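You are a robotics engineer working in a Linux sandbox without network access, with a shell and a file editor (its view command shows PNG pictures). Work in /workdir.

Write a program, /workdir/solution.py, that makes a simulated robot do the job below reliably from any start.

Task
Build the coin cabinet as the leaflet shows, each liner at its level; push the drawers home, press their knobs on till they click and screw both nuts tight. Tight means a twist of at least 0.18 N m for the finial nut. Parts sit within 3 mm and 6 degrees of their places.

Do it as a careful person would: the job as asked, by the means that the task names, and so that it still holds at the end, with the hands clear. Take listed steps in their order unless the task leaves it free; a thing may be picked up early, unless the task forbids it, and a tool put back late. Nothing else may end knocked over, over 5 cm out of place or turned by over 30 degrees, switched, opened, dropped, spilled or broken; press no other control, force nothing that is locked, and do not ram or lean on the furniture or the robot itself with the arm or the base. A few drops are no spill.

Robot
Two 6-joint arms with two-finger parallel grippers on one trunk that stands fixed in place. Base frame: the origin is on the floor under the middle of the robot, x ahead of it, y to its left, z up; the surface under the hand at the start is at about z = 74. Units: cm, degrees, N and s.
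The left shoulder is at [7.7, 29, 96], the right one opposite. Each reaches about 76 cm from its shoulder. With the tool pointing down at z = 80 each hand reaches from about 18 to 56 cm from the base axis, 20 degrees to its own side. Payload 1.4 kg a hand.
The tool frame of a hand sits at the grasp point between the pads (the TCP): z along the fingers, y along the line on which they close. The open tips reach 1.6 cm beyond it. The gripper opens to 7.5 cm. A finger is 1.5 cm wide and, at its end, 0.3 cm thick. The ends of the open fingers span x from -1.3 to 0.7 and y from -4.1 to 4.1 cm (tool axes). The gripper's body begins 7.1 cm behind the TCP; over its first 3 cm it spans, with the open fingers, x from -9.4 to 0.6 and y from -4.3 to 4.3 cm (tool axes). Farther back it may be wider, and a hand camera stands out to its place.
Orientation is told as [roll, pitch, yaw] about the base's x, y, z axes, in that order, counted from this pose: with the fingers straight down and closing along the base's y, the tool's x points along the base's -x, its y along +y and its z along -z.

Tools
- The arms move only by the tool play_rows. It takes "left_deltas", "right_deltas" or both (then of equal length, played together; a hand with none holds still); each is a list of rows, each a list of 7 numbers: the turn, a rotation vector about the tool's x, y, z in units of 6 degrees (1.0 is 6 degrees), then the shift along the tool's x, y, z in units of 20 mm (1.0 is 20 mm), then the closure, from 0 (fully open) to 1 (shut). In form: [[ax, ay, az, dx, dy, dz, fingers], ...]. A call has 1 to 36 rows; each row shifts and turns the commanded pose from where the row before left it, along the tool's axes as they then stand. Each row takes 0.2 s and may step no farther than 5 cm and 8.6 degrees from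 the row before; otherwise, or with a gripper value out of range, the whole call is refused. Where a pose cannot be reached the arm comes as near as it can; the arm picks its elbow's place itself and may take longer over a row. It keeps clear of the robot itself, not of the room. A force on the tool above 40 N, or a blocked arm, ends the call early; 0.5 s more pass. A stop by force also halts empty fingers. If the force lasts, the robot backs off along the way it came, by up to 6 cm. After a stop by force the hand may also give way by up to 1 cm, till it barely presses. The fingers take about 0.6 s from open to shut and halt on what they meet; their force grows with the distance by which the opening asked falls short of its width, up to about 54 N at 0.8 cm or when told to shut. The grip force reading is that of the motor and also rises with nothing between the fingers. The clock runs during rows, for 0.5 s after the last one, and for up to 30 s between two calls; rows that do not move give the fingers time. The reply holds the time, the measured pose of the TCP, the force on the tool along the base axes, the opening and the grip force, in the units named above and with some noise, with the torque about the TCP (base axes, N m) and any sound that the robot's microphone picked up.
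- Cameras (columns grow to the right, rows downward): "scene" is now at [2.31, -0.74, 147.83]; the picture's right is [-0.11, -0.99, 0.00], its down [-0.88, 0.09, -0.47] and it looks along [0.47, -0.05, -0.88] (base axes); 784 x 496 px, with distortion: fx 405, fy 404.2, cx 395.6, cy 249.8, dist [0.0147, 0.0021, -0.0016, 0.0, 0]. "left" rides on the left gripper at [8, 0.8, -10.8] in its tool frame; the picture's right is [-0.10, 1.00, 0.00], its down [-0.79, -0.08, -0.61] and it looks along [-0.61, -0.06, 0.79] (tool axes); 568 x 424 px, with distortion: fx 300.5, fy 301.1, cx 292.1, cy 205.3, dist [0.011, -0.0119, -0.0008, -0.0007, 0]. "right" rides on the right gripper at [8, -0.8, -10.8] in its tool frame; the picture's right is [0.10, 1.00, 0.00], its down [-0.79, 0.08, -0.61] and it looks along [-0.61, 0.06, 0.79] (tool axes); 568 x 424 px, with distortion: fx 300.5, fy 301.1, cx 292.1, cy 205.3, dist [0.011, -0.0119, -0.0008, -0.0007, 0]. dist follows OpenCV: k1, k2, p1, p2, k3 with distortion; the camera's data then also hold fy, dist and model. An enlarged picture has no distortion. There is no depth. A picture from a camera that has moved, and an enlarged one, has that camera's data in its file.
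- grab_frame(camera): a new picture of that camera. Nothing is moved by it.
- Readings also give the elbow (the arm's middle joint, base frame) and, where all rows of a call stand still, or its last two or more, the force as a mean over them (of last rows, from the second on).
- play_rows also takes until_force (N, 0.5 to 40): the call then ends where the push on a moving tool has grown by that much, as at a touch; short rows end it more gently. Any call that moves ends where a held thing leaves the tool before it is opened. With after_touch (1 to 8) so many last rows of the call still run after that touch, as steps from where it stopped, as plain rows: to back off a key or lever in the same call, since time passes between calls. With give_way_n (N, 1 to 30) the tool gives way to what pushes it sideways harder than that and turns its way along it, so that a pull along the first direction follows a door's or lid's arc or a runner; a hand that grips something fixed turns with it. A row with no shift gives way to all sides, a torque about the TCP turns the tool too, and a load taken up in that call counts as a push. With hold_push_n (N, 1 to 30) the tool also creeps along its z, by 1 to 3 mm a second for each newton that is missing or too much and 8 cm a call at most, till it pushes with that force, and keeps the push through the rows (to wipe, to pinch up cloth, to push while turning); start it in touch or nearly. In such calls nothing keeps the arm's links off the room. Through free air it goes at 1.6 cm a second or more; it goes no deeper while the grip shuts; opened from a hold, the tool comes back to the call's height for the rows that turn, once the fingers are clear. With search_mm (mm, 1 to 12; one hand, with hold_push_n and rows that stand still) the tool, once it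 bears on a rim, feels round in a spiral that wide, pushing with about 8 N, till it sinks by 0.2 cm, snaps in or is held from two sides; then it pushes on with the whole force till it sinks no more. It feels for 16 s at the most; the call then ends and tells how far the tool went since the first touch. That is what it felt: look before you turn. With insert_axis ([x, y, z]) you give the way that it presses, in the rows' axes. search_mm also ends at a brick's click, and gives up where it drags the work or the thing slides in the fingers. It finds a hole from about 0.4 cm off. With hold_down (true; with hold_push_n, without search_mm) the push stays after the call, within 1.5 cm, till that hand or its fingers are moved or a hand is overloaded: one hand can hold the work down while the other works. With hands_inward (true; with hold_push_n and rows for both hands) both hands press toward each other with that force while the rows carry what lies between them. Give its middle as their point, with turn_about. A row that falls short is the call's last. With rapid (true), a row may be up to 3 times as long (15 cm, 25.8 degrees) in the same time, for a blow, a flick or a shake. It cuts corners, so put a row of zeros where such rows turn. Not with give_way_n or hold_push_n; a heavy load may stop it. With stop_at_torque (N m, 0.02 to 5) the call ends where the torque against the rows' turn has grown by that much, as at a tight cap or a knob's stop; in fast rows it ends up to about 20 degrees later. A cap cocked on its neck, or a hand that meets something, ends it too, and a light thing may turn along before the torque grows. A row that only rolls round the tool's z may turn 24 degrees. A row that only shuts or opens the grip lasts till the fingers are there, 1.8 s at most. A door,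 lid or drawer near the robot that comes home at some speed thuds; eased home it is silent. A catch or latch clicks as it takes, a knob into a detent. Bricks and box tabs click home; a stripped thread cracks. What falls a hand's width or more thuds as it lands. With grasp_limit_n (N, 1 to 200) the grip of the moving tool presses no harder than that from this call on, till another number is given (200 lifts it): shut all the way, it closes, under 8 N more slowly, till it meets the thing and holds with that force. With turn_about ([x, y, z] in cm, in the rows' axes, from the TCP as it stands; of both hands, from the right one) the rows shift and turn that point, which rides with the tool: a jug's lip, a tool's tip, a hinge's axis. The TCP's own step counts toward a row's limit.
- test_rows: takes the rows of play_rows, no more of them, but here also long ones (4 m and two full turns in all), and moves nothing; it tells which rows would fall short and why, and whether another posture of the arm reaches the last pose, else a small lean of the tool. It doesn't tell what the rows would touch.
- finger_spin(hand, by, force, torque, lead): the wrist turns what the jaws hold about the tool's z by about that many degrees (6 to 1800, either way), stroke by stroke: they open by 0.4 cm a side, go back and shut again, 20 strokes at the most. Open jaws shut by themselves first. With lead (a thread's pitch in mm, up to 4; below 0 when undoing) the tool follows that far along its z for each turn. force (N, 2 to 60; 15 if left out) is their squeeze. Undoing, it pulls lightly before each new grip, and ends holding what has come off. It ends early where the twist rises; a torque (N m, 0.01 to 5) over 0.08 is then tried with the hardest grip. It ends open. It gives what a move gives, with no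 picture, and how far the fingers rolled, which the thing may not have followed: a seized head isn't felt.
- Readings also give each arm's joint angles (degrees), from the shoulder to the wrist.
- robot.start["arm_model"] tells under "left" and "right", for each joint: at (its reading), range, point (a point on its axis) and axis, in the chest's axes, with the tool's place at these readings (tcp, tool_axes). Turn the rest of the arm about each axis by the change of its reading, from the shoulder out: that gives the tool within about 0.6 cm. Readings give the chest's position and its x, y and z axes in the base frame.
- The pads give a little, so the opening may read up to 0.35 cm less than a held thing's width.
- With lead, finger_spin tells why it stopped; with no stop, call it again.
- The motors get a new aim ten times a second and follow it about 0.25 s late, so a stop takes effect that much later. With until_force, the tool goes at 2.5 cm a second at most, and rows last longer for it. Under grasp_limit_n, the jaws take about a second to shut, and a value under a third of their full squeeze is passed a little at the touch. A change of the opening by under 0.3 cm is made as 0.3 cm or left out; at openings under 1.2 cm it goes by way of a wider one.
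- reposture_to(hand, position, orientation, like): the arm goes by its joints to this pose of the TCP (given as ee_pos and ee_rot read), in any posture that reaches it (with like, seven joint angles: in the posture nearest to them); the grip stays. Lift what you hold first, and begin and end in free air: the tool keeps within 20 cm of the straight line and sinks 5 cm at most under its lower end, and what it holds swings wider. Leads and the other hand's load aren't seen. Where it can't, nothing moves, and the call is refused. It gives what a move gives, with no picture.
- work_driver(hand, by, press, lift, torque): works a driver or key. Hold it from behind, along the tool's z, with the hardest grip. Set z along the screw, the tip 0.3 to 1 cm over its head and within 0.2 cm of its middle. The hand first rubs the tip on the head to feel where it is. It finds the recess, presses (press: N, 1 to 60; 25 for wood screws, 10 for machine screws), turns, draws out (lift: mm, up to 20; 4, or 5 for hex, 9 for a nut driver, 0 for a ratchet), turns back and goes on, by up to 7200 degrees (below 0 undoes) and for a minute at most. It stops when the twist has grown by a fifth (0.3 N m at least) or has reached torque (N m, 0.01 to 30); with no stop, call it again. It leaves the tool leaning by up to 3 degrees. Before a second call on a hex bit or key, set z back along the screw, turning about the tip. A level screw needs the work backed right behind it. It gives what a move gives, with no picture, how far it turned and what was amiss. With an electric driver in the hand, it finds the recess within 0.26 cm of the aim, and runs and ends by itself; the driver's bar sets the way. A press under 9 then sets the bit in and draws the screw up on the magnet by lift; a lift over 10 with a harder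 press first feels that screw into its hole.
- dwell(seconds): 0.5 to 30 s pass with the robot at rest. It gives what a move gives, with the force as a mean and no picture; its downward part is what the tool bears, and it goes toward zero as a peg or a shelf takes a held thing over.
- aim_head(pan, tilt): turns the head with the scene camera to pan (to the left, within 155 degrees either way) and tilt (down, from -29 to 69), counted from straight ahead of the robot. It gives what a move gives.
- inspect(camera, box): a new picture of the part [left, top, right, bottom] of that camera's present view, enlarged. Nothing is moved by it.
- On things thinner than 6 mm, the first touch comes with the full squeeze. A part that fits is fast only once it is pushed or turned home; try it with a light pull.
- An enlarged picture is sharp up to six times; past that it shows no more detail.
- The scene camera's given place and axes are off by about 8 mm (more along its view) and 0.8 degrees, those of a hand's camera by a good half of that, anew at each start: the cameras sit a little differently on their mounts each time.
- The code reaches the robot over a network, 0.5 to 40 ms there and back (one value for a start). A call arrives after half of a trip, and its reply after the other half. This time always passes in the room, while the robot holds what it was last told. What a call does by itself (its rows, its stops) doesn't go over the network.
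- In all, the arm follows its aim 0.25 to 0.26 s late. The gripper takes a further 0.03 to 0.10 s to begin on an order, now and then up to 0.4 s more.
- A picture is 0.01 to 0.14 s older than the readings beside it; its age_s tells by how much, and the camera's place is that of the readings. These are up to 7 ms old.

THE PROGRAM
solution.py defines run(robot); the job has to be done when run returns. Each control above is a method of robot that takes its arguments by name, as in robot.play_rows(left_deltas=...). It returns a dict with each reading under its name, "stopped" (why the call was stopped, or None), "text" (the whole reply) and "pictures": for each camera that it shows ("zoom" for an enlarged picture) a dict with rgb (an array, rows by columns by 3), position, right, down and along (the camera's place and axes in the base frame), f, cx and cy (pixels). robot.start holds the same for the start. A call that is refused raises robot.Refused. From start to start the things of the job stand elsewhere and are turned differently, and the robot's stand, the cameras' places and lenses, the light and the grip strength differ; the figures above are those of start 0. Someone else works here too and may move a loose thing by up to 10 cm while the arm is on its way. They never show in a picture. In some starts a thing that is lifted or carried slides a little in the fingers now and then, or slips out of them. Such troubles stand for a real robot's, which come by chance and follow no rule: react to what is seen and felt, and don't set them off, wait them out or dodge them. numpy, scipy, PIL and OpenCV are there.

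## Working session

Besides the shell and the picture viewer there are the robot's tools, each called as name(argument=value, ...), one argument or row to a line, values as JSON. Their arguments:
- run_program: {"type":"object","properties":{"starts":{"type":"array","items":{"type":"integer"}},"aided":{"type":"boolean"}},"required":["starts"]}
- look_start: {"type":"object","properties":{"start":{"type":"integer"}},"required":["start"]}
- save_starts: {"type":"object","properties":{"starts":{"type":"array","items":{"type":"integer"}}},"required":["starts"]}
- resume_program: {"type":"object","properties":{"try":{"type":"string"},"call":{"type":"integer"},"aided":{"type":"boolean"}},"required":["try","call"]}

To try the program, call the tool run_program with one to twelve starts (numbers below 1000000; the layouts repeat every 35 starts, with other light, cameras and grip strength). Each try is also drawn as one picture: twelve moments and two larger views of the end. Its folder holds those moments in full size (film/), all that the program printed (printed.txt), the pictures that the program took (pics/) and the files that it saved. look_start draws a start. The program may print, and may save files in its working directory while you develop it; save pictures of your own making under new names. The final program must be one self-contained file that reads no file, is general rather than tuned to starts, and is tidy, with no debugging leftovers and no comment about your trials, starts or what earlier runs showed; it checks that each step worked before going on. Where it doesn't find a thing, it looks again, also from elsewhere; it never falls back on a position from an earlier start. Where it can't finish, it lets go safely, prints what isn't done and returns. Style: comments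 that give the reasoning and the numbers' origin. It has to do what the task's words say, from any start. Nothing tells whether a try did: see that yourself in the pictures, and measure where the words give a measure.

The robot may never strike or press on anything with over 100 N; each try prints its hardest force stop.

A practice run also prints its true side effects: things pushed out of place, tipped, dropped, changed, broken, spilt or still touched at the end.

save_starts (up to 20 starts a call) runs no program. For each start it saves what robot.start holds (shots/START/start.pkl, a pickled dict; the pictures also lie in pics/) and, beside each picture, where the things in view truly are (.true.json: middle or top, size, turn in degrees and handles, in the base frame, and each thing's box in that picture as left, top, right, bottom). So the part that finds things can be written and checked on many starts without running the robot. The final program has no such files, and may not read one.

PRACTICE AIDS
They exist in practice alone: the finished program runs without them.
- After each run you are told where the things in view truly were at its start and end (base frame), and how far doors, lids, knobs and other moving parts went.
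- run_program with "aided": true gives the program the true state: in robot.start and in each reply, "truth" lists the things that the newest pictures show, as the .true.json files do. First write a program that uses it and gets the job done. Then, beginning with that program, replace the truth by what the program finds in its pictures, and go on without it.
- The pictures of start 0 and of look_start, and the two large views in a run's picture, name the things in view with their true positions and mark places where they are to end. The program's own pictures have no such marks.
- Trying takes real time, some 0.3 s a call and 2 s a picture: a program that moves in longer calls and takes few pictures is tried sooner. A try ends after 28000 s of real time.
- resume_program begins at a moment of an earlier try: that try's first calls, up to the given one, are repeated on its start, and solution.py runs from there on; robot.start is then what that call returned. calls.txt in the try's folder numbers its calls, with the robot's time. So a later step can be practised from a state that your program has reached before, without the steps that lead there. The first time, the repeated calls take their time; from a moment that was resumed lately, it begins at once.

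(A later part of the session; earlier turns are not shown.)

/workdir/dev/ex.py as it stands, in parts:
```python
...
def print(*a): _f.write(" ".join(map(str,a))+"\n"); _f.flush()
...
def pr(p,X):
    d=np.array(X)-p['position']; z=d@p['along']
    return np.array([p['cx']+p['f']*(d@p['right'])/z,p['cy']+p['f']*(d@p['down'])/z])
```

```bash
cd /workdir; python3 - <<'E'
import pickle
for s in range(12):
    st,l=pickle.load(open(f'runs/007_start{s}/log.pkl','rb'))
    seen={}
    for e in l:
        for t in e['truth'] or []: seen[(t['name'],tuple(t['centre']))]=t
    top=[t for t in seen.values() if t['name']=='cabinet back'][0]['centre']; dx,dy=top[0]-58.7,top[1]-27
    if s==0:
        for t in seen.values():
            if 'liner' not in t['name'] and 'drawer' not in t['name'] and 'cabinet' not in t['name']: print(t)
    print(s,round(dx),round(dy),[(t['name'][-4:],round(t['centre'][0]-dx,1),round(t['centre'][1]-dy,1),t['centre'][2],t['tilt']) for t in seen.values() if 'knob' in t['name'] or 'nut' in t['name']], set(t['name'] for t in seen.values() if not any(k in t['name'] for k in('liner','drawer','cabinet','nut','name'))))
E
```

```text
{'name': 'name board', 'centre': [58.7, -39.0, 76.8], 'size': [9.0, 0.6, 4.0], 'yaw': -90.0, 'tilt': 0, 'foot_top_z': [74.8, 78.8]}
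0 0 0 [('knob', 31.1, -44.9, 75.7, 90), ('knob', 35.2, -42.5, 76.1, 0)] set()
1 5 0 [('knob', 29.5, -42.7, 76.1, 0), ('knob', 34.7, -42.7, 76.1, 0)] set()
2 -10 15 [('knob', 29.5, -42.7, 76.1, 0), ('knob', 43.6, -41.1, 75.8, 96)] set()
3 0 0 [('knob', 29.5, -42.7, 76.1, 0), ('knob', 35.7, -40.3, 75.7, 90)] set()
4 0 15 [('knob', 29.5, -42.7, 76.1, 0), ('knob', 34.7, -42.7, 76.1, 0)] set()
5 0 -5 [('knob', 54.4, -38.9, 75.7, 90), ('knob', 49.9, -39.3, 75.7, 90)] set()
6 0 10 [('knob', 32.5, -42.0, 75.7, 90), ('knob', 35.1, -42.0, 76.1, 0)] set()
7 0 5 [('knob', 29.5, -42.7, 76.1, 0), ('knob', 36.9, -42.5, 75.7, 90)] set()
8 0 5 [('knob', 29.5, -42.7, 76.1, 0), ('knob', 32.9, -41.2, 75.7, 90)] set()
9 -5 5 [('knob', 29.5, -42.7, 76.1, 0), ('knob', 38.3, -41.3, 75.8, 97)] set()
10 0 10 [('knob', 29.5, -42.7, 76.1, 0), ('knob', 36.2, -40.4, 75.7, 90)] set()
11 -5 10 [('knob', 29.5, -42.7, 76.1, 0), ('knob', 55.2, -37.0, 75.7, 90)] set()
```

```bash
mkdir -p /workdir/src; cd /workdir/src; cat > a_math.py <<'E'
# ---------------------------------------------------------------------------
# Poses are 4 x 4 matrices in cm; angles that people read are in degrees.
# ---------------------------------------------------------------------------
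EX, EY, EZ = np.eye(3)


def unit(v):
    v = np.asarray(v, float)
    return v / np.linalg.norm(v, axis=-1, keepdims=True)


def turn(vector):
    """Rotation matrix of a rotation vector in radians."""
    return cv2.Rodrigues(np.asarray(vector, float))[0]


def rot(axis, degrees):
    return turn(np.asarray(axis, float) * math.radians(degrees))


def rotvec(R):
    return Rotation.from_matrix(R[:3, :3]).as_rotvec()


def pose(p=(0, 0, 0), R=None):
    T = np.eye(4)
    T[:3, 3] = p
    if R is not None:
        T[:3, :3] = R
    return T


def flat_pose(x, y, z, yaw):
    return pose((x, y, z), rot(EZ, yaw))


def inv(T):
    return pose(-T[:3, :3].T @ T[:3, 3], T[:3, :3].T)


def at(T, points):
    return np.asarray(points, float) @ T[:3, :3].T + T[:3, 3]


def shifted(T, v):
    return pose(T[:3, 3] + v, T[:3, :3])


def nudged(T, twist):
    """T shifted by twist[:3] and turned about its own origin by twist[3:], in its parent's axes."""
    return pose(T[:3, 3] + twist[:3], turn(twist[3:]) @ T[:3, :3])


def gap(A, B):
    """The twist for which nudged(B, twist) is A."""
    return np.r_[A[:3, 3] - B[:3, 3], rotvec(A[:3, :3] @ B[:3, :3].T)]


def apart(A, B):
    """Distance (cm) and angle (degrees) between two poses."""
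    d = gap(A, B)
    return np.linalg.norm(d[:3]), math.degrees(np.linalg.norm(d[3:]))


def yaw_of(T):
    return math.degrees(math.atan2(T[1, 0], T[0, 0]))


def wrap(angle, period=360.0):
    return (angle + period / 2) % period - period / 2


def spread(shift, angle):
    """Covariance of a twist from its standard deviations in cm and degrees."""
    return np.diag(np.r_[np.broadcast_to(shift, 3), np.radians(np.broadcast_to(angle, 3))] ** 2)


def box_distance(points, lo, hi):
    """Signed distance of points (n, 3) from boxes (m, 3), as (n, m)."""
    d = np.maximum(lo - points[:, None], points[:, None] - hi)
    return np.linalg.norm(np.maximum(d, 0), axis=2) + np.minimum(d.max(2), 0)
E
cat > c_vision.py <<'E'
# ---------------------------------------------------------------------------
# Seeing: the known shapes are laid over the pictures and pulled onto the edges in them.
# ---------------------------------------------------------------------------
class Body:
    """A part, a hand or a camera: a pose in its parent's frame and how well that is known."""

    def __init__(self, name, shape=None, T=None, cov=None, parent=None):
        self.name, self.shape, self.parent = name, shape, parent
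        self.T = np.eye(4) if T is None else T
        self.cov = spread(1, 3) if cov is None else cov

    @property
    def world(self):
        return self.T if self.parent is None else self.parent.world @ self.T

    def attach(self, parent):
        world = self.world
        self.parent = parent
        self.T = world if parent is None else inv(parent.world) @ world

    def lineage(self):
        return [self] + ([] if self.parent is None else self.parent.lineage())


def camera_pose(picture):
    axes = np.column_stack([picture['right'], picture['down'], picture['along']])
    return pose(picture['position'], Rotation.from_matrix(axes).as_matrix())


class View:
    """One picture with its lens. The camera is a Body, so that a fit can correct it."""

    def __init__(self, picture, camera):
        self.camera = camera
        self.rgb = np.ascontiguousarray(picture['rgb'])
        self.size = np.array(self.rgb.shape[1::-1])
        self.f = np.array([picture['f'], picture.get('fy', picture['f'])], float)
        self.centre = np.array([picture['cx'], picture['cy']], float) + PIXEL_CENTRE
        self.dist = np.array(picture.get('dist', np.zeros(5)), float)
        # A soft logarithm makes an edge in shadow count like one in the light.
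        self.tone = np.log(cv2.GaussianBlur(self.rgb.astype(np.float32), (0, 0), 0.7) + 25.0)
        self.usable = np.zeros(self.rgb.shape[:2], np.uint8)
        self.usable[3:-5, 3:-3] = 1

    def project(self, points):
        """Pixels and depths of points in the base frame."""
        c = at(inv(self.camera.world), points)
        depth = c[..., 2]
        x, y = (np.clip(c[..., i] / np.maximum(depth, 0.1), -2, 2) for i in (0, 1))
        k1, k2, p1, p2, k3 = self.dist
        r2 = np.minimum(x * x + y * y, 2.5)
        radial = 1 + r2 * (k1 + r2 * (k2 + r2 * k3))
        xd = x * radial + 2 * p1 * x * y + p2 * (r2 + 2 * x * x)
        yd = y * radial + p1 * (r2 + 2 * y * y) + 2 * p2 * x * y
        return np.stack([xd, yd], -1) * self.f + self.centre, depth

    def rays(self, pixels):
        K = np.array([[self.f[0], 0, self.centre[0]], [0, self.f[1], self.centre[1]], [0, 0, 1]])
        xy = cv2.undistortPoints(np.asarray(pixels, float).reshape(-1, 1, 2), K, self.dist)[:, 0]
        return unit(np.c_[xy, np.ones(len(xy))]) @ self.camera.world[:3, :3].T

    def on_level(self, pixels, z):
        """Where the rays through these pixels meet the level z."""
        d, eye = self.rays(pixels), self.camera.world[:3, 3]
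        return eye + d * ((z - eye[2]) / d[:, 2:])

    def shows(self, pixels):
        px = np.rint(pixels).astype(int)
        ok = np.all((px >= 0) & (px < self.size), axis=-1)
        px = np.clip(px, 0, self.size - 1)
        return ok & (self.usable[px[..., 1], px[..., 0]] > 0)

    def sample(self, image, pixels):
        grid = np.asarray(pixels, np.float32)
        shape = grid.shape[:-1]
        grid = grid.reshape(shape[0], -1, 2)
        out = cv2.remap(image, grid[..., 0], grid[..., 1], cv2.INTER_LINEAR, borderMode=cv2.BORDER_REPLICATE)
        return out.reshape(shape + image.shape[2:])


def hidden(points, eye, bodies):
    """Which points are cut off from the eye by a solid of one of the bodies."""
    out = np.zeros(len(points), bool)
    start = points + 0.04 * unit(eye - points)
    for body in bodies:
        back = inv(body.world)
        p = at(back, start)
        d = at(back, eye) - p
        d[np.abs(d) < 1e-9] = 1e-9
        lo, hi = body.shape.bounds
        a, b = (lo - p) / d, (hi - p) / d
        near = np.flatnonzero(~out & (np.maximum(np.minimum(a, b).max(1), 0) < np.minimum(np.maximum(a, b).min(1), 1)))
        if len(near):
            p, d = p[near, None], d[near, None]
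            a, b = (body.shape.lo + 0.005 - p) / d, (body.shape.hi - 0.005 - p) / d
            out[near] = (np.maximum(np.minimum(a, b).max(2), 0) < np.minimum(np.maximum(a, b).min(2), 1)).any(1)
    return out


class Trace:
    """The visible outline of one body in one view, with the picture's edges across it."""

    def __init__(self, view, body, blockers, reach):
        self.view, self.body, self.reach = view, body, reach
        T, eye = body.world, view.camera.world[:3, 3]
        local, along = body.shape.outline(at(inv(T), eye))
        points = at(T, local)
        px, depth = view.project(points)
        step = view.project(at(T, local + 0.02 * along))[0] - px
        length = np.linalg.norm(step, axis=1)
        per_cm = view.f[0] / np.maximum(depth, 1)
        # Edges seen end on tell nothing, and samples nearer than 3 pixels tell the same.
        keep = (depth > 2) & view.shows(px) & (length > 0.005 * per_cm)
        share = np.minimum(length / 0.02 * SAMPLE_STEP / 3.0, 1)
        keep &= np.diff(np.floor(np.cumsum(share)), prepend=0) > 0
        self.index = np.flatnonzero(keep)
        self.index = self.index[~hidden(points[self.index], eye, blockers)]
        self.local, self.pixels = local[self.index], px[self.index]
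        self.count = len(self.index)
        if self.count:
            tangent = unit(step[self.index])
            self.normal = tangent[:, ::-1] * (1, -1)
            self.read_edges(tangent)

    def read_edges(self, tangent):
        view = self.view
        across = np.arange(-self.reach - 3, self.reach + 4)
        line = self.pixels[:, None] + across[:, None] * self.normal[:, None]
        strip = line[:, :, None] + np.arange(-2, 3)[:, None] * tangent[:, None, None]
        tone = view.sample(view.tone, strip).mean(2)
        slope = (tone[:, 2:] - tone[:, :-2]) / 2
        grey = slope.mean(2, keepdims=True)
        # A change of hue counts more than one of brightness, which grain and shadows also make.
        power = np.sqrt(grey[..., 0] ** 2 + 2 * ((slope - grey) ** 2).sum(2))
        left, mid, right = power[:, 1:-3], power[:, 2:-2], power[:, 3:-1]
        crisp = mid - 0.7 * np.minimum(power[:, :-4], power[:, 4:])
        peak = (mid > left) & (mid >= right) & view.shows(line[:, 3:-3])
        self.strength = np.where(peak, np.clip((crisp - 0.006) / 0.03, 0, 1), 0)
        self.offset = across[3:-3] + 0.5 * (left - right) / np.minimum(left - 2 * mid + right, -1e-9) * peak

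    def moved(self):
        """How far each sample now lies across its edge from where the picture was read."""
        return ((self.view.project(at(self.body.world, self.local))[0] - self.pixels) * self.normal).sum(1)

    def slopes(self, free):
        """Derivatives of moved() by the twists of the free bodies."""
        view = self.view
        points = at(self.body.world, self.local)
        cam = view.camera.world
        c = at(inv(cam), points)
        n = self.normal * view.f
        g = (np.c_[n, -(n * c[:, :2]).sum(1) / c[:, 2]] / c[:, 2:]) @ cam[:3, :3].T
        J = np.zeros((self.count, 6 * len(free)))
        carried, carrying = self.body.lineage(), view.camera.lineage()
        for i, body in enumerate(free):
            sign = (body in carried) - (body in carrying)
            if sign:
                axes = np.eye(3) if body.parent is None else body.parent.world[:3, :3]
                J[:, 6 * i:6 * i + 6] = sign * np.c_[g @ axes, np.cross(points - body.world[:3, 3], g) @ axes]
        return J

    def match(self, width):
        """Per sample, the way to the likeliest edge within about width pixels, and its weight."""
        way = self.offset - self.moved()[:, None]
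        merit = self.strength * np.exp(-0.5 * (way / width) ** 2)
        best = merit.argmax(1)
        rows = np.arange(self.count)
        return way[rows, best], merit[rows, best]


def coarse_search(traces, free, prior, rng):
    """The twist, drawn from the prior, under which most samples fall on edges."""
    J = np.vstack([t.slopes(free) for t in traces])
    reach = traces[0].reach
    strength = np.vstack([t.strength for t in traces]).astype(np.float32)
    pick = rng.permutation(len(J))[:500]
    J, strength = J[pick], strength[pick]
    root = np.linalg.cholesky(prior)
    # Search along the few directions of the prior that move the outline most.
    _, gain, basis = np.linalg.svd(J @ root / math.sqrt(len(J)), full_matrices=False)
    basis = basis[gain > 0.5]
    if not len(basis):
        return np.zeros(len(prior))
    gain = gain[:len(basis)]
    A = (J @ root @ basis.T).astype(np.float32)
    rows = np.arange(len(J))[:, None] * (2 * reach + 3)
    draws = rng.normal(size=(len(basis), 2500)) * 1.3
    draws[:, 0] = 0
    for width in np.geomspace(max(reach / 8, 1.2), 1.0, 5):
        ridge = np.zeros_like(strength)
        for k in range(-int(3 * width), int(3 * width) + 1):
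            moved = np.roll(strength, k, 1)
            moved[:, :max(k, 0)] = moved[:, moved.shape[1] + min(k, 0):] = 0
            ridge = np.maximum(ridge, moved * math.exp(-0.5 * (k / width) ** 2))
        ridge = np.pad(ridge, ((0, 0), (1, 1))).ravel()
        cols = np.clip(np.rint(A @ draws.astype(np.float32)).astype(int) + reach + 1, 0, 2 * reach + 2)
        score = ridge[rows + cols].mean(0) - 0.002 * (draws ** 2).sum(0)
        elite = draws[:, np.argsort(-score)[:40]]
        draws = np.repeat(elite, 25, 1)
        draws += rng.normal(size=draws.shape) * np.minimum(0.7 * width / gain, 0.6)[:, None]
        draws[:, ::25] = elite
    return root @ basis.T @ elite[:, 0]


def fit(views, seen, free, blockers, search=True):
    """Correct the poses of the free bodies so that the seen ones lie on the views' edges.

    Returns for each seen body the share of its visible outline that found an edge and the
    number of samples that did. Each free body gets its new covariance as .found_cov.
    """
    rng = np.random.default_rng(0)
    start = [b.T.copy() for b in free]
    prior = block_diag(*[b.cov + 1e-12 * np.eye(6) for b in free])
    info = np.linalg.inv(prior)

    def trace(reach):
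        traces = [Trace(v, b, blockers, reach) for v in views for b in seen]
        return [t for t in traces if t.count >= 3]

    def apply(twist):
        for i, body in enumerate(free):
            body.T = nudged(body.T, twist[6 * i:6 * i + 6])

    traces = trace(4)
    if traces and search:
        J = np.vstack([t.slopes(free) for t in traces])
        doubt = np.percentile(np.sqrt(((J @ prior) * J).sum(1)), 85)
        if doubt > 0.8:
            traces = trace(int(np.clip(3 * doubt + 2, 5, 70)))
            apply(coarse_search(traces, free, prior, rng))
    H = info
    for widths in ((2.5, 2.0, 1.5), (1.5, 1.0, 1.0, 0.8, 0.8)):
        traces = trace(6)
        for width in widths:
            off = np.concatenate([gap(b.T, T) for b, T in zip(free, start)])
            H, pull = info.copy(), -info @ off
            for t in traces:
                way, weight = t.match(width)
                J = t.slopes(free)
                # Neighbouring samples share their errors: a trace counts as 40 samples at most.
                weight = weight * min(1, 40 / t.count) / EDGE_NOISE ** 2
                H += J.T @ (J * weight[:, None])
                pull += J.T @ (way * weight)
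            apply(np.linalg.solve(H, pull))
    cov = np.linalg.inv(H)
    for i, body in enumerate(free):
        body.found_cov = cov[6 * i:6 * i + 6, 6 * i:6 * i + 6]
    return support(traces, seen)


def support(traces, seen):
    hits = {body: [0.0, 0] for body in seen}
    for t in traces:
        way, weight = t.match(1.0)
        hits[t.body][0] += ((np.abs(way) < 1.2) & (weight > 0.15)).sum()
        hits[t.body][1] += t.count
    return {body: (good / max(total, 1), int(good)) for body, (good, total) in hits.items()}
E
cat > b_parts.py <<'E'
# ---------------------------------------------------------------------------
# Shapes
# ---------------------------------------------------------------------------
SAMPLE_STEP = 0.2   # cm between the samples along an edge
EDGE_NOISE = 0.4    # pixels
PIXEL_CENTRE = -0.5


class Shape:
    """Boxes that hide and collide, and edges that a camera can see."""

    def __init__(self):
        self.lo, self.hi = np.zeros((0, 3)), np.zeros((0, 3))
        self.points, self.along = np.zeros((0, 3)), np.zeros((0, 3))
        self.rods = []

    def solid(self, xs, ys, zs):
        span = np.sort([xs, ys, zs], axis=1)
        self.lo, self.hi = np.vstack([self.lo, span[:, 0]]), np.vstack([self.hi, span[:, 1]])
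        self.bounds = self.lo.min(0), self.hi.max(0)

    def edge(self, a, b):
        a, b = np.array(a, float), np.array(b, float)
        length = np.linalg.norm(b - a)
        n = int(round(length, 1) / SAMPLE_STEP + 0.5) - 1
        if n > 0:
            self.points = np.vstack([self.points, np.linspace(a, b, n + 2)[1:-1]])
            self.along = np.vstack([self.along, np.tile((b - a) / length, (n, 1))])

    def frame(self, xs, ys, zs):
        """The edges of a box or, where one span is a single number, of a rectangle."""
        spans = [np.atleast_1d(s) for s in (xs, ys, zs)]
        for k in range(3):
            if len(spans[k]) == 2:
                for corner in itertools.product(*[s[:1] if i == k else s for i, s in enumerate(spans)]):
                    self.edge(corner, [spans[k][1] if i == k else c for i, c in enumerate(corner)])

    def block(self, xs, ys, zs):
        self.solid(xs, ys, zs)
        self.frame(xs, ys, zs)

    def ring(self, centre, radius, axis=2):
        u, v = np.eye(3)[(axis + 1) % 3], np.eye(3)[(axis + 2) % 3]
        a = np.linspace(0, 2 * np.pi, max(16, int(2 * np.pi * radius / SAMPLE_STEP)), endpoint=False)[:, None]
        self.points = np.vstack([self.points, centre + radius * (np.cos(a) * u + np.sin(a) * v)])
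        self.along = np.vstack([self.along, np.cos(a) * v - np.sin(a) * u])

    def rod(self, a, b, radius):
        """A round bar; its two contours depend on where it is seen from."""
        a, b = np.array(a, float), np.array(b, float)
        n = max(3, int(round(np.linalg.norm(b - a), 1) / SAMPLE_STEP))
        self.rods.append((np.linspace(a, b, n), unit(b - a), radius))

    def outline(self, eye):
        points, along = [self.points], [self.along]
        for line, axis, radius in self.rods:
            side = unit(np.cross(axis, eye - line[0]))
            points += [line + radius * side, line - radius * side]
            along += [np.tile(axis, (2 * len(line), 1))]
        return np.vstack(points), np.vstack(along)


def both(x):
    return -x, x
E
cd ..; cat > dev/lib.py <<'E'
import itertools, math, pickle, sys, time
import cv2, numpy as np
from scipy.linalg import block_diag
from scipy.spatial.transform import Rotation
np.set_printoptions(precision=2,suppress=True,linewidth=170)
for f in ('a_math','b_parts','c_vision'): exec(open(f'/workdir/src/{f}.py').read())
def draw(view,bodies,blockers=None,sc=1):
    im=cv2.resize(view.rgb[...,::-1].copy(),None,fx=sc,fy=sc,interpolation=cv2.INTER_CUBIC)
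    for b in bodies:
        t=Trace(view,b,blockers if blockers is not None else bodies,4)
        if not t.count: continue
        way,w=t.match(1.0)
        for p,a,c in zip(t.pixels,way,w):
            cv2.circle(im,tuple(int(v) for v in np.rint(((p+0.5)*sc-0.5)*16)),16,(0,255,0) if abs(a)<1.2 and c>0.15 else (255,0,255),-1,cv2.LINE_AA,4)
    return im
def tile(ims,cols,name):
    h=max(i.shape[0] for i in ims); w=max(i.shape[1] for i in ims)
    T=[np.pad(i,((0,h-i.shape[0]),(0,w-i.shape[1]),(0,0))) for i in ims]
    while len(T)%cols: T.append(T[0]*0)
    cv2.imwrite(f'/workdir/v/{name}.png',np.vstack([np.hstack(T[i:i+cols]) for i in range(0,len(T),cols)]))
E
python3 - <<'E'
exec(open('/workdir/dev/lib.py').read())
st,L=pickle.load(open('/workdir/runs/006_start0/log.pkl','rb'))
ims=[]
for i in (1,4,5,6):
    im=L[i]['pic']['rgb'][...,::-1].copy()
    for x in range(0,784,50): cv2.line(im,(x,0),(x,6),(0,255,255)); cv2.putText(im,str(x),(x-8,18),0,0.35,(0,255,255))
    for y in range(0,500,50): cv2.line(im,(0,y),(6,y),(0,255,255)); cv2.putText(im,str(y),(8,y+3),0,0.35,(0,255,255))
    ims.append(im)
tile(ims,2,'a')
E
```

```text
(no output)
```

View /workdir/v/a.png

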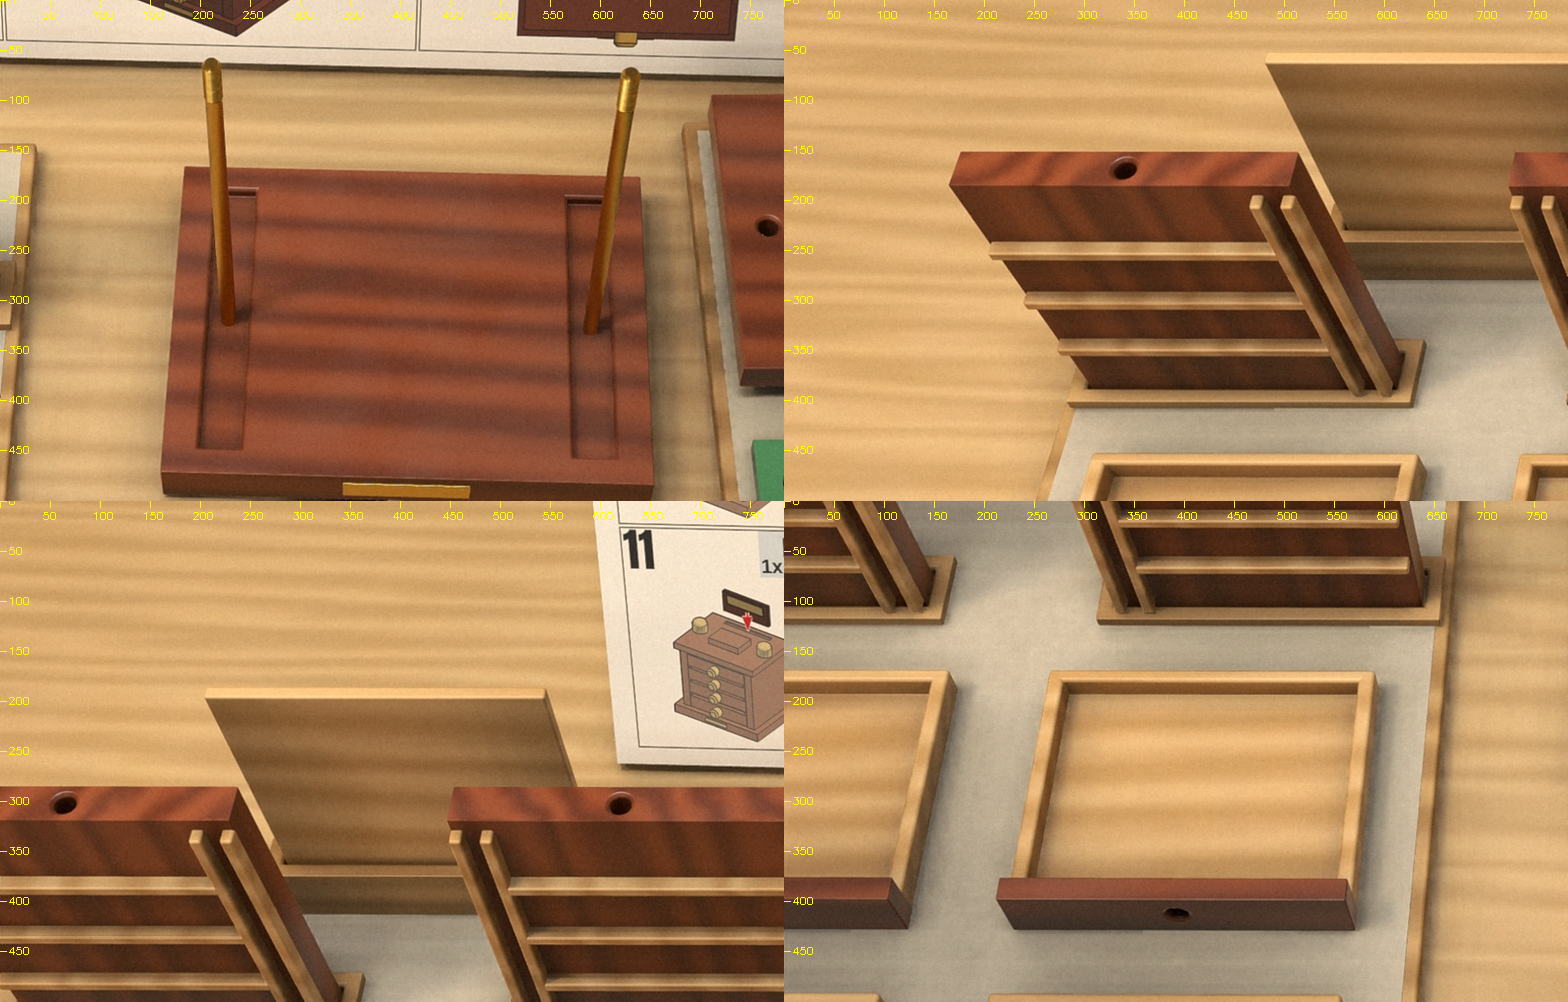

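```bash
cd /workdir; python3 - <<'E'
exec(open('/workdir/dev/lib.py').read())
st,L=pickle.load(open('/workdir/runs/006_start0/log.pkl','rb'))
def V(i): return View(L[i]['pic'],Body('c',T=camera_pose(L[i]['pic'])))
def onx(v,px,x):
    d=v.rays(px); e=v.camera.world[:3,3]; return e+d*((x-e[0])/d[:,:1])
v=V(1); P=v.on_level([[185,167],[640,177],[654,485],[161,472],[258,188],[243,449],[197,447],[567,195],[571,458],[618,459],[229,323],[591,332]],75.2)
c=P[:4].mean(0); print(c); print((P-c)@rot(EZ,-2))
v=V(4); P=v.on_level([[177,152],[514,153],[507,186],[166,185],[341,168],[328,170],[354,166]],86.8); c=P[:4].mean(0); print('side',c); print((P-c)@rot(EZ,-1))
x=P[2:4,0].mean()
print('on face',onx(v,[[214,242],[490,243],[252,292],[283,338],[306,389],[473,197],[481,197],[499,197],[511,197]],x)-c)
print('on rail front',onx(v,[[207,254],[209,260],[241,303],[243,309],[275,350],[277,355],[467,209],[478,209],[498,209],[509,209],[572,396],[600,396],[490,254]],x-0.4)-c)
print('holder',v.on_level([[284,403],[630,405],[640,341]],75.2)-c)
v=V(5); P=v.on_level([[208,188],[546,188],[544,199],[205,198]],86.3); c=P.mean(0); print('back',c,P-c); print(onx(v,[[290,377],[300,413]],c[0]-0.9)-c, onx(v,[[290,364]],c[0]-.25))
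v=V(6); P=v.on_level([[215,377],[562,378],[562,399],[213,398]],77.1); c=P.mean(0); print('drawer',c,P-c)
print(v.on_level([[267,170],[591,171],[278,181],[575,182],[231,377],[246,377],[553,378]],76.9)-c, onx(v,[[229,428],[571,429],[393,413],[380,413],[407,413]],c[0]-0.4)-c)
v=V(2)
ims=[]
for i in (2,8,9,11):
    im=L[i]['pic']['rgb'][...,::-1].copy()
    for x in range(0,784,50): cv2.line(im,(x,0),(x,6),(0,255,255)); cv2.putText(im,str(x),(x-8,18),0,0.35,(0,255,255))
    for y in range(0,500,50): cv2.line(im,(0,y),(6,y),(0,255,255)); cv2.putText(im,str(y),(8,y+3),0,0.35,(0,255,255))
    ims.append(im)
tile(ims,2,'a')
E
```

```text
[50.12 -3.23 75.2 ]
[[ 6.45  8.42  0.  ]
 [ 6.54 -8.42  0.  ]
 [-6.47 -8.43  0.  ]
 [-6.51  8.43  0.  ]
 [ 5.58  5.67  0.  ]
 [-5.52  5.67  0.  ]
 [-5.49  7.26  0.  ]
 [ 5.63 -5.71  0.  ]
 [-5.5  -5.62  0.  ]
 [-5.49 -7.24  0.  ]
 [-0.37  6.43  0.  ]
 [-0.33 -6.44  0.  ]]
side [51.32 34.67 86.8 ]
[[ 0.6   5.38  0.  ]
 [ 0.72 -5.33  0.  ]
 [-0.6  -5.39  0.  ]
 [-0.72  5.34  0.  ]
 [ 0.04  0.01  0.  ]
 [-0.05  0.4   0.  ]
 [ 0.12 -0.38  0.  ]]
on face [[ -0.66   5.09  -2.96]
 [ -0.66  -3.84  -3.04]
 [ -0.66   5.01  -5.76]
 [ -0.66   5.06  -8.49]
 [ -0.66   5.52 -11.7 ]
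 [ -0.66  -4.1   -0.6 ]
 [ -0.66  -4.36  -0.6 ]
 [ -0.66  -4.93  -0.61]
 [ -0.66  -5.31  -0.61]]
on rail front [[ -1.06   5.26  -3.07]
 [ -1.06   5.34  -3.4 ]
 [ -1.06   5.3   -5.83]
 [ -1.06   5.38  -6.18]
 [ -1.06   5.29  -8.64]
 [ -1.06   5.35  -8.94]
 [ -1.06  -3.96  -0.7 ]
 [ -1.06  -4.31  -0.7 ]
 [ -1.06  -4.94  -0.7 ]
 [ -1.06  -5.29  -0.71]
 [ -1.06  -4.03 -11.58]
 [ -1.06  -5.01 -11.58]
 [ -1.06  -3.9   -3.1 ]]
holder [[ -1.31   6.1  -11.6 ]
 [ -1.43  -6.13 -11.6 ]
 [  1.3   -6.02 -11.6 ]]
back [56.25 25.78 86.3 ] [[ 0.24  5.58  0.  ]
 [ 0.21 -5.58  0.  ]
 [-0.26 -5.58  0.  ]
 [-0.19  5.59  0.  ]]
[[ -0.9    5.35  -8.92]
 [ -0.9    5.65 -11.13]] [[56.   31.27 77.28]]
drawer [38.36 18.67 77.1 ] [[ 0.41  5.66  0.  ]
 [ 0.35 -5.6   0.  ]
 [-0.41 -5.66  0.  ]
 [-0.35  5.6   0.  ]]
[[ 8.41  5.22 -0.2 ]
 [ 8.34 -5.88 -0.2 ]
 [ 7.97  4.78 -0.2 ]
 [ 7.9  -5.37 -0.2 ]
 [ 0.51  5.21 -0.2 ]
 [ 0.51  4.72 -0.2 ]
 [ 0.45 -5.27 -0.2 ]] [[-0.4   5.62 -2.12]
 [-0.4  -5.64 -2.25]
 [-0.4  -0.01 -1.02]
 [-0.4   0.42 -1.02]
 [-0.4  -0.46 -1.02]]
```

View /workdir/v/a.png

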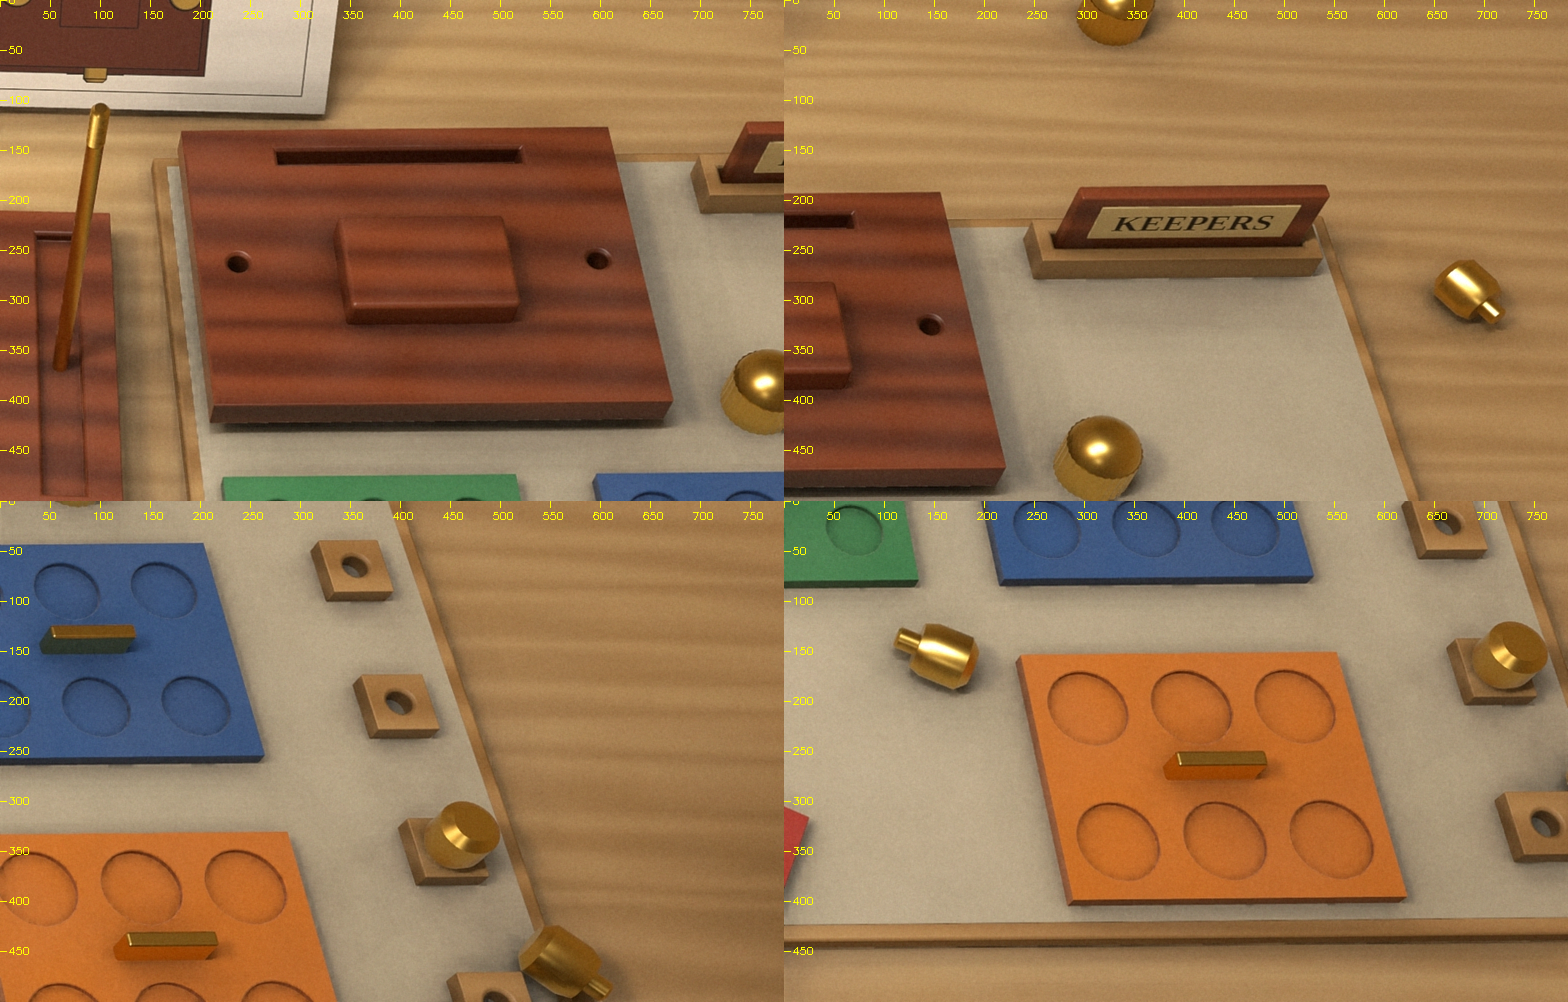

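```bash
cd /workdir; python3 - <<'E'
exec(open('/workdir/dev/lib.py').read())
st,L=pickle.load(open('/workdir/runs/006_start0/log.pkl','rb'))
def V(i): return View(L[i]['pic'],Body('c',T=camera_pose(L[i]['pic'])))
def onx(v,px,x):
    d=v.rays(px); e=v.camera.world[:3,3]; return e+d*((x-e[0])/d[:,:1])
v=V(2); P=v.on_level([[180,131],[608,128],[672,401],[209,404],[274,150],[521,147],[521,163],[275,165],[238,261],[598,258],[225,261],[251,261]],76.8)
c=P[:4].mean(0); print(c); print((P-c).T); print(v.on_level([[335,217],[502,216],[519,304],[345,306]],78)-c)
v=V(8); P=v.on_level([[296,187],[543,185],[545,197],[298,199]],78.8); c=P.mean(0); print('board',c,(P-c).T); print((onx(v,[[315,208],[518,205],[504,237],[301,239],[270,247]],c[0]-.3)-c).T, (onx(v,[[254,262],[248,278],[543,258]],c[0]-.95)-c).T)
print('nut',v.on_level([[270,462],[359,455],[316,416]],76).T, 'knob',v.on_level([[655,275],[685,262],[670,310],[700,300],[716,317],[696,314],[708,303]],74.9).T)
v=V(11); P=v.on_level([[236,154],[553,152],[623,397],[288,399],[264,205],[345,205],[304,171],[304,243],[407,206],[511,205],[334,340]],75.2); c=P[:4].mean(0); print('liner',c,(P-c).T); print((v.on_level([[395,250],[481,250],[483,264],[397,264]],76.6)-c).T)
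v=V(9); print(v.on_level([[313,540-501],[378,540-501],[392,592-501],[326,592-501],[354,566-501],[398,703-501],[342,566-501],[367,566-501]],75.4).T)
v=V(0); print(v.on_level([[0,0]],74)); cv2.imwrite('v/a.png',cv2.resize(L[0]['pic']['rgb'][...,::-1],None,fx=2,fy=2,interpolation=cv2.INTER_CUBIC))
E
```

```text
[ 53.03 -22.4   76.8 ]
[[ 5.88  5.98 -5.89 -5.97  4.99  5.11  4.37  4.3   0.02  0.12  0.02  0.02]
 [ 7.92 -7.9  -7.98  7.95  4.55 -4.54 -4.43  4.59  6.36 -6.49  6.83  5.9 ]
 [ 0.    0.    0.    0.    0.    0.    0.    0.    0.    0.    0.    0.  ]]
[[ 1.07  3.    1.2 ]
 [ 1.1  -2.93  1.2 ]
 [-2.66 -2.93  1.2 ]
 [-2.73  3.11  1.2 ]]
board [ 57.49 -38.89  78.8 ] [[ 0.24  0.31 -0.24 -0.31]
 [ 4.4  -4.46 -4.39  4.44]
 [ 0.    0.    0.    0.  ]]
[[-0.3  -0.3  -0.3  -0.3  -0.3 ]
 [ 3.66 -3.56 -3.82  3.55  4.52]
 [-0.53 -0.38 -2.27 -2.36 -2.84]] [[-0.95 -0.95 -0.95]
 [ 5.23  5.14 -5.24]
 [-2.89 -3.87 -2.67]]
nut [[ 47.88  48.16  49.78]
 [-32.46 -35.61 -34.46]
 [ 76.    76.    76.  ]] knob [[ 56.66  57.26  55.08  55.53  54.76  54.9   55.39]
 [-48.81 -50.09 -48.91 -50.14 -50.5  -49.81 -50.39]
 [ 74.9   74.9   74.9   74.9   74.9   74.9   74.9 ]]
liner [ 30.57 -33.08  75.2 ] [[ 3.98  4.03 -3.98 -4.02  2.24  2.23  3.39  0.97  2.2   2.22 -2.18]
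 [ 5.11 -5.06 -5.11  5.05  4.56  1.99  3.05  3.55  0.04 -3.26  3.27]
 [ 0.    0.    0.    0.    0.    0.    0.    0.    0.    0.    0.  ]]
[[ 0.18  0.18 -0.27 -0.27]
 [ 1.37 -1.28 -1.23  1.41]
 [ 1.4   1.4   1.4   1.4 ]]
[[ 45.29  45.28  43.26  43.26  44.26  39.1   44.27  44.26]
 [-41.66 -43.88 -43.79 -41.57 -42.78 -42.82 -42.38 -43.22]
 [ 75.4   75.4   75.4   75.4   75.4   75.4   75.4   75.4 ]]
[[148.81 133.22  74.  ]]
```

View /workdir/v/a.png

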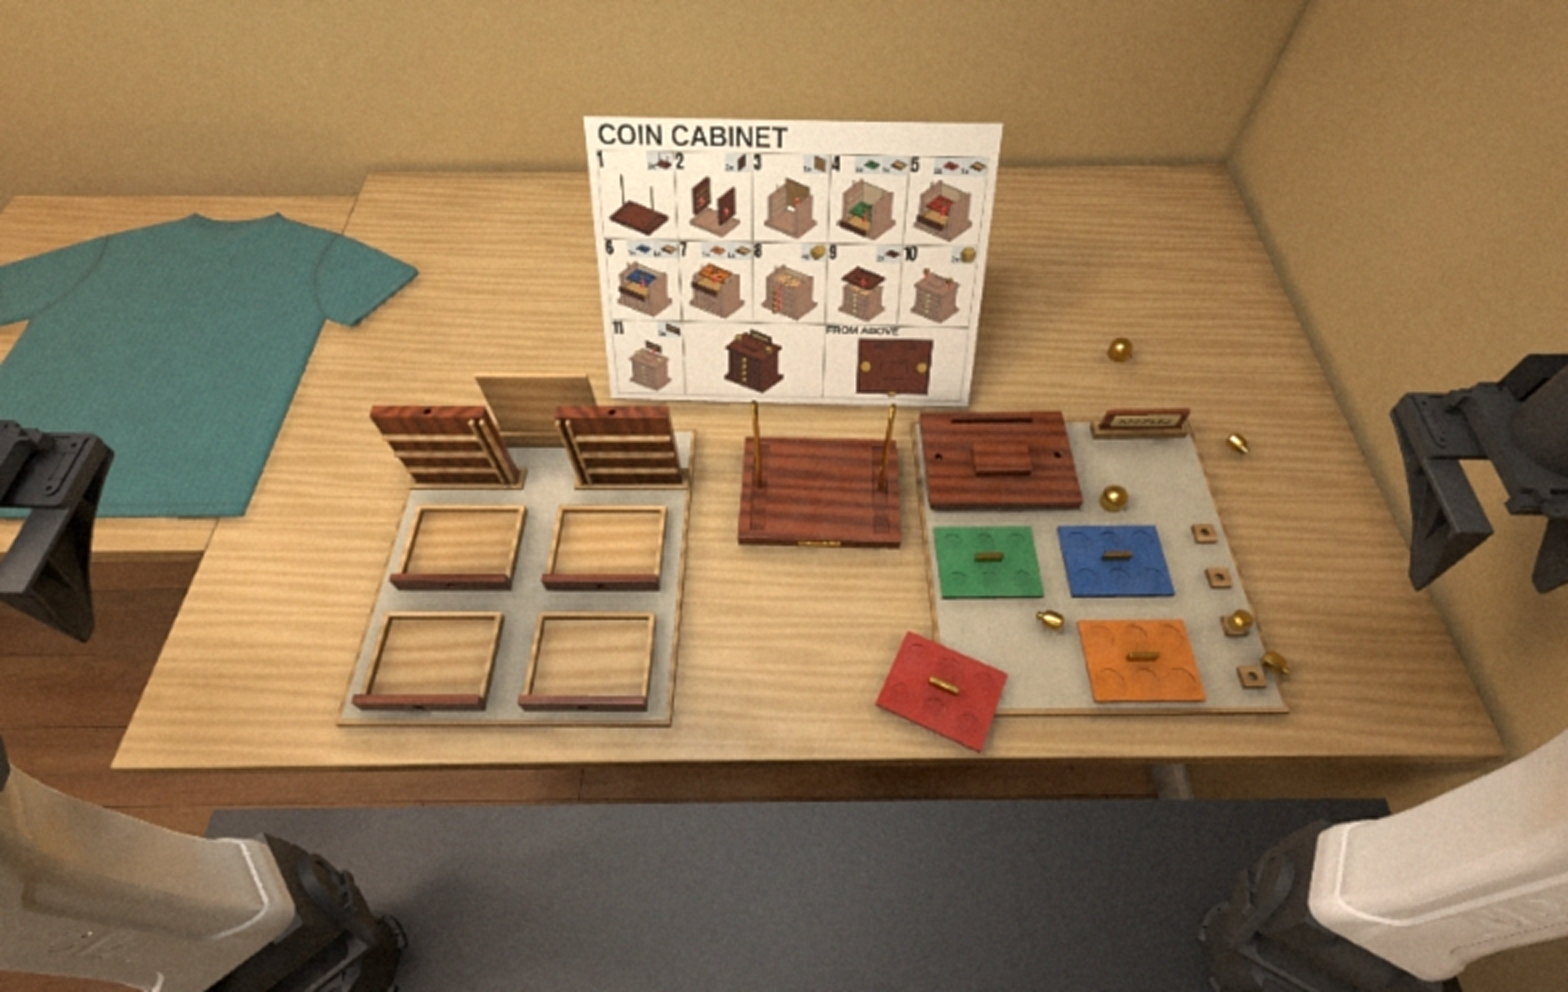

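```bash
cd /workdir; cat > dev/geo.py <<'E'
G=dict(px=6.55,py=8.5,pz=1.2,gx=5.6,gi=5.7,go=7.3,gd=0.25,ry=6.5,rr=0.25,rz=15.9,plw=2.2,pl0=0.3,pl1=0.9,plx=0.08,
 sx=5.5,st=0.7,sz=12,sr=0.5,shole=0.4,r1=3.35,r2=6.15,r3=8.95,rt=0.3,rx0=-5.45,a0=4.0,a1=4.38,b0=5.0,b1=5.4,sm=0.55,
 bw=5.75,bt=0.25,bz=11.5,
 fw=5.75,ft=0.8,fz=2.3,f0=0.0,dw=5.65,dl=9.6,dz=2.1,wt=0.5,bk=0.45,fl=0.3,hz=1.15,hr=0.4,
 lx=4.05,ly=5.1,lz=0.4,tx=0.22,ty=1.35,tz=1.8,wx=2.22,wy=3.28,w0=0.9,w1=0.95,w2=1.06,w3=1.21,
 ox=6.05,oy=8.0,oz=1.2,k0=-2.7,k1=1.1,ky=3.0,kz=2.4,s0=4.38,s1=5.1,sy=4.58,ohy=6.5,ohr=0.42,
 nx=0.3,ny=4.5,nz=4.0,n0=1.6,n1=3.5,nw=3.7,
 tlx=17.5,tly=15.5,trx=17.5,tr_y=16,tm=0.4,tz0=0.8)
def shapes(G):
    globals().update(G)
    S={}
    s=S['plinth']=Shape(); s.block(both(px),both(py),(0,pz))
    for k in (-1,1):
        s.frame(both(gx),(k*gi,k*go),pz); s.rod((0,k*ry,pz+.3),(0,k*ry,rz-0.5),rr); s.solid(both(.2),(k*ry-.2,k*ry+.2),(pz,rz))
    s.frame(-px-plx,both(plw),(pl0,pl1))
    for name,k in (('left side',-1),('right side',1)):
        s=S[name]=Shape(); s.block(both(sx),both(st),(0,sz)); s.ring((0,0,sz),shole)
        for z in (r1,r2,r3): s.block((rx0,a0),(k*st,k*(st+sr)),(z-rt,z))
        for a,b in ((a0,a1),(b0,b1)): s.block((a,b),(k*st,k*(st+sr)),(sm,sz-sm))
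    s=S['back']=Shape(); s.block(both(bt),both(bw),(0,bz))
    s=S['drawer']=Shape(); s.block((0,ft),both(fw),(f0,fz)); s.ring((0,0,hz),hr,0)
    s.frame((ft,dl),both(dw),(0,dz)); s.frame((ft,dl-bk),both(dw-wt),(fl,dz))
    s.solid((ft,dl),both(dw),(0,fl)); s.solid((dl-bk,dl),both(dw),(0,dz))
    for k in (-1,1): s.solid((ft,dl),(k*dw,k*(dw-wt)),(0,dz))
    for n,w in zip(('green','red','blue','orange'),(w0,w1,w2,w3)):
        s=S[n]=Shape(); s.block(both(lx),both(ly),(0,lz)); s.block(both(tx),both(ty),(lz,tz))
        for x in both(wx):
            for y in (-wy,0,wy): s.ring((x,y,lz),w)
    s=S['top']=Shape(); s.block(both(ox),both(oy),(0,oz)); s.block((k0,k1),both(ky),(oz,kz)); s.frame((s0,s1),both(sy),oz)
    for y in both(ohy): s.ring((0,y,oz),ohr)
    s=S['board']=Shape(); s.block(both(nx),both(ny),(0,nz)); s.frame(-nx,both(nw),(n0,n1))
    for n,a,b in (('trayL',tlx,tly),('trayR',trx,tr_y)):
        s=S[n]=Shape(); s.block(both(a),both(b),(0,tz0)); s.frame(both(a-tm),both(b-tm),tz0)
    return S
E
cat > dev/g1.py <<'E'
exec(open('/workdir/dev/lib.py').read()); exec(open('/workdir/dev/geo.py').read())
st_,L=pickle.load(open('/workdir/runs/006_start0/log.pkl','rb'))
def V(i): return View(L[i]['pic'],Body('c',T=camera_pose(L[i]['pic'])))
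v=V(0)
print(v.on_level(np.array([[340,723],[672,722],[696,430],[1288,712],[1185,421],[916,421],[112,769],[1505,757],[1225,165],[610,398],[970,405],[210,811],[1385,799]])/2,74.8).T)
print(v.on_level(np.array([[112,769],[1505,757],[1225,165],[366,174],[610,398],[970,405]])/2,74).T)
E
python3 dev/g1.py
```

```text
[[ 24.74  24.7   57.93  25.57  59.01  59.15  20.81  21.59 104.68  62.57  61.44  17.23  17.99]
 [ 40.8   10.71  10.49 -45.54 -44.89 -14.46  59.34 -63.08 -62.2   20.72 -20.86  49.56 -51.29]
 [ 74.8   74.8   74.8   74.8   74.8   74.8   74.8   74.8   74.8   74.8   74.8   74.8   74.8 ]]
[[ 21.    21.79 105.79 104.06  63.22  62.08]
 [ 59.99 -63.77 -62.88  60.32  20.95 -21.09]
 [ 74.    74.    74.    74.    74.    74.  ]]
```

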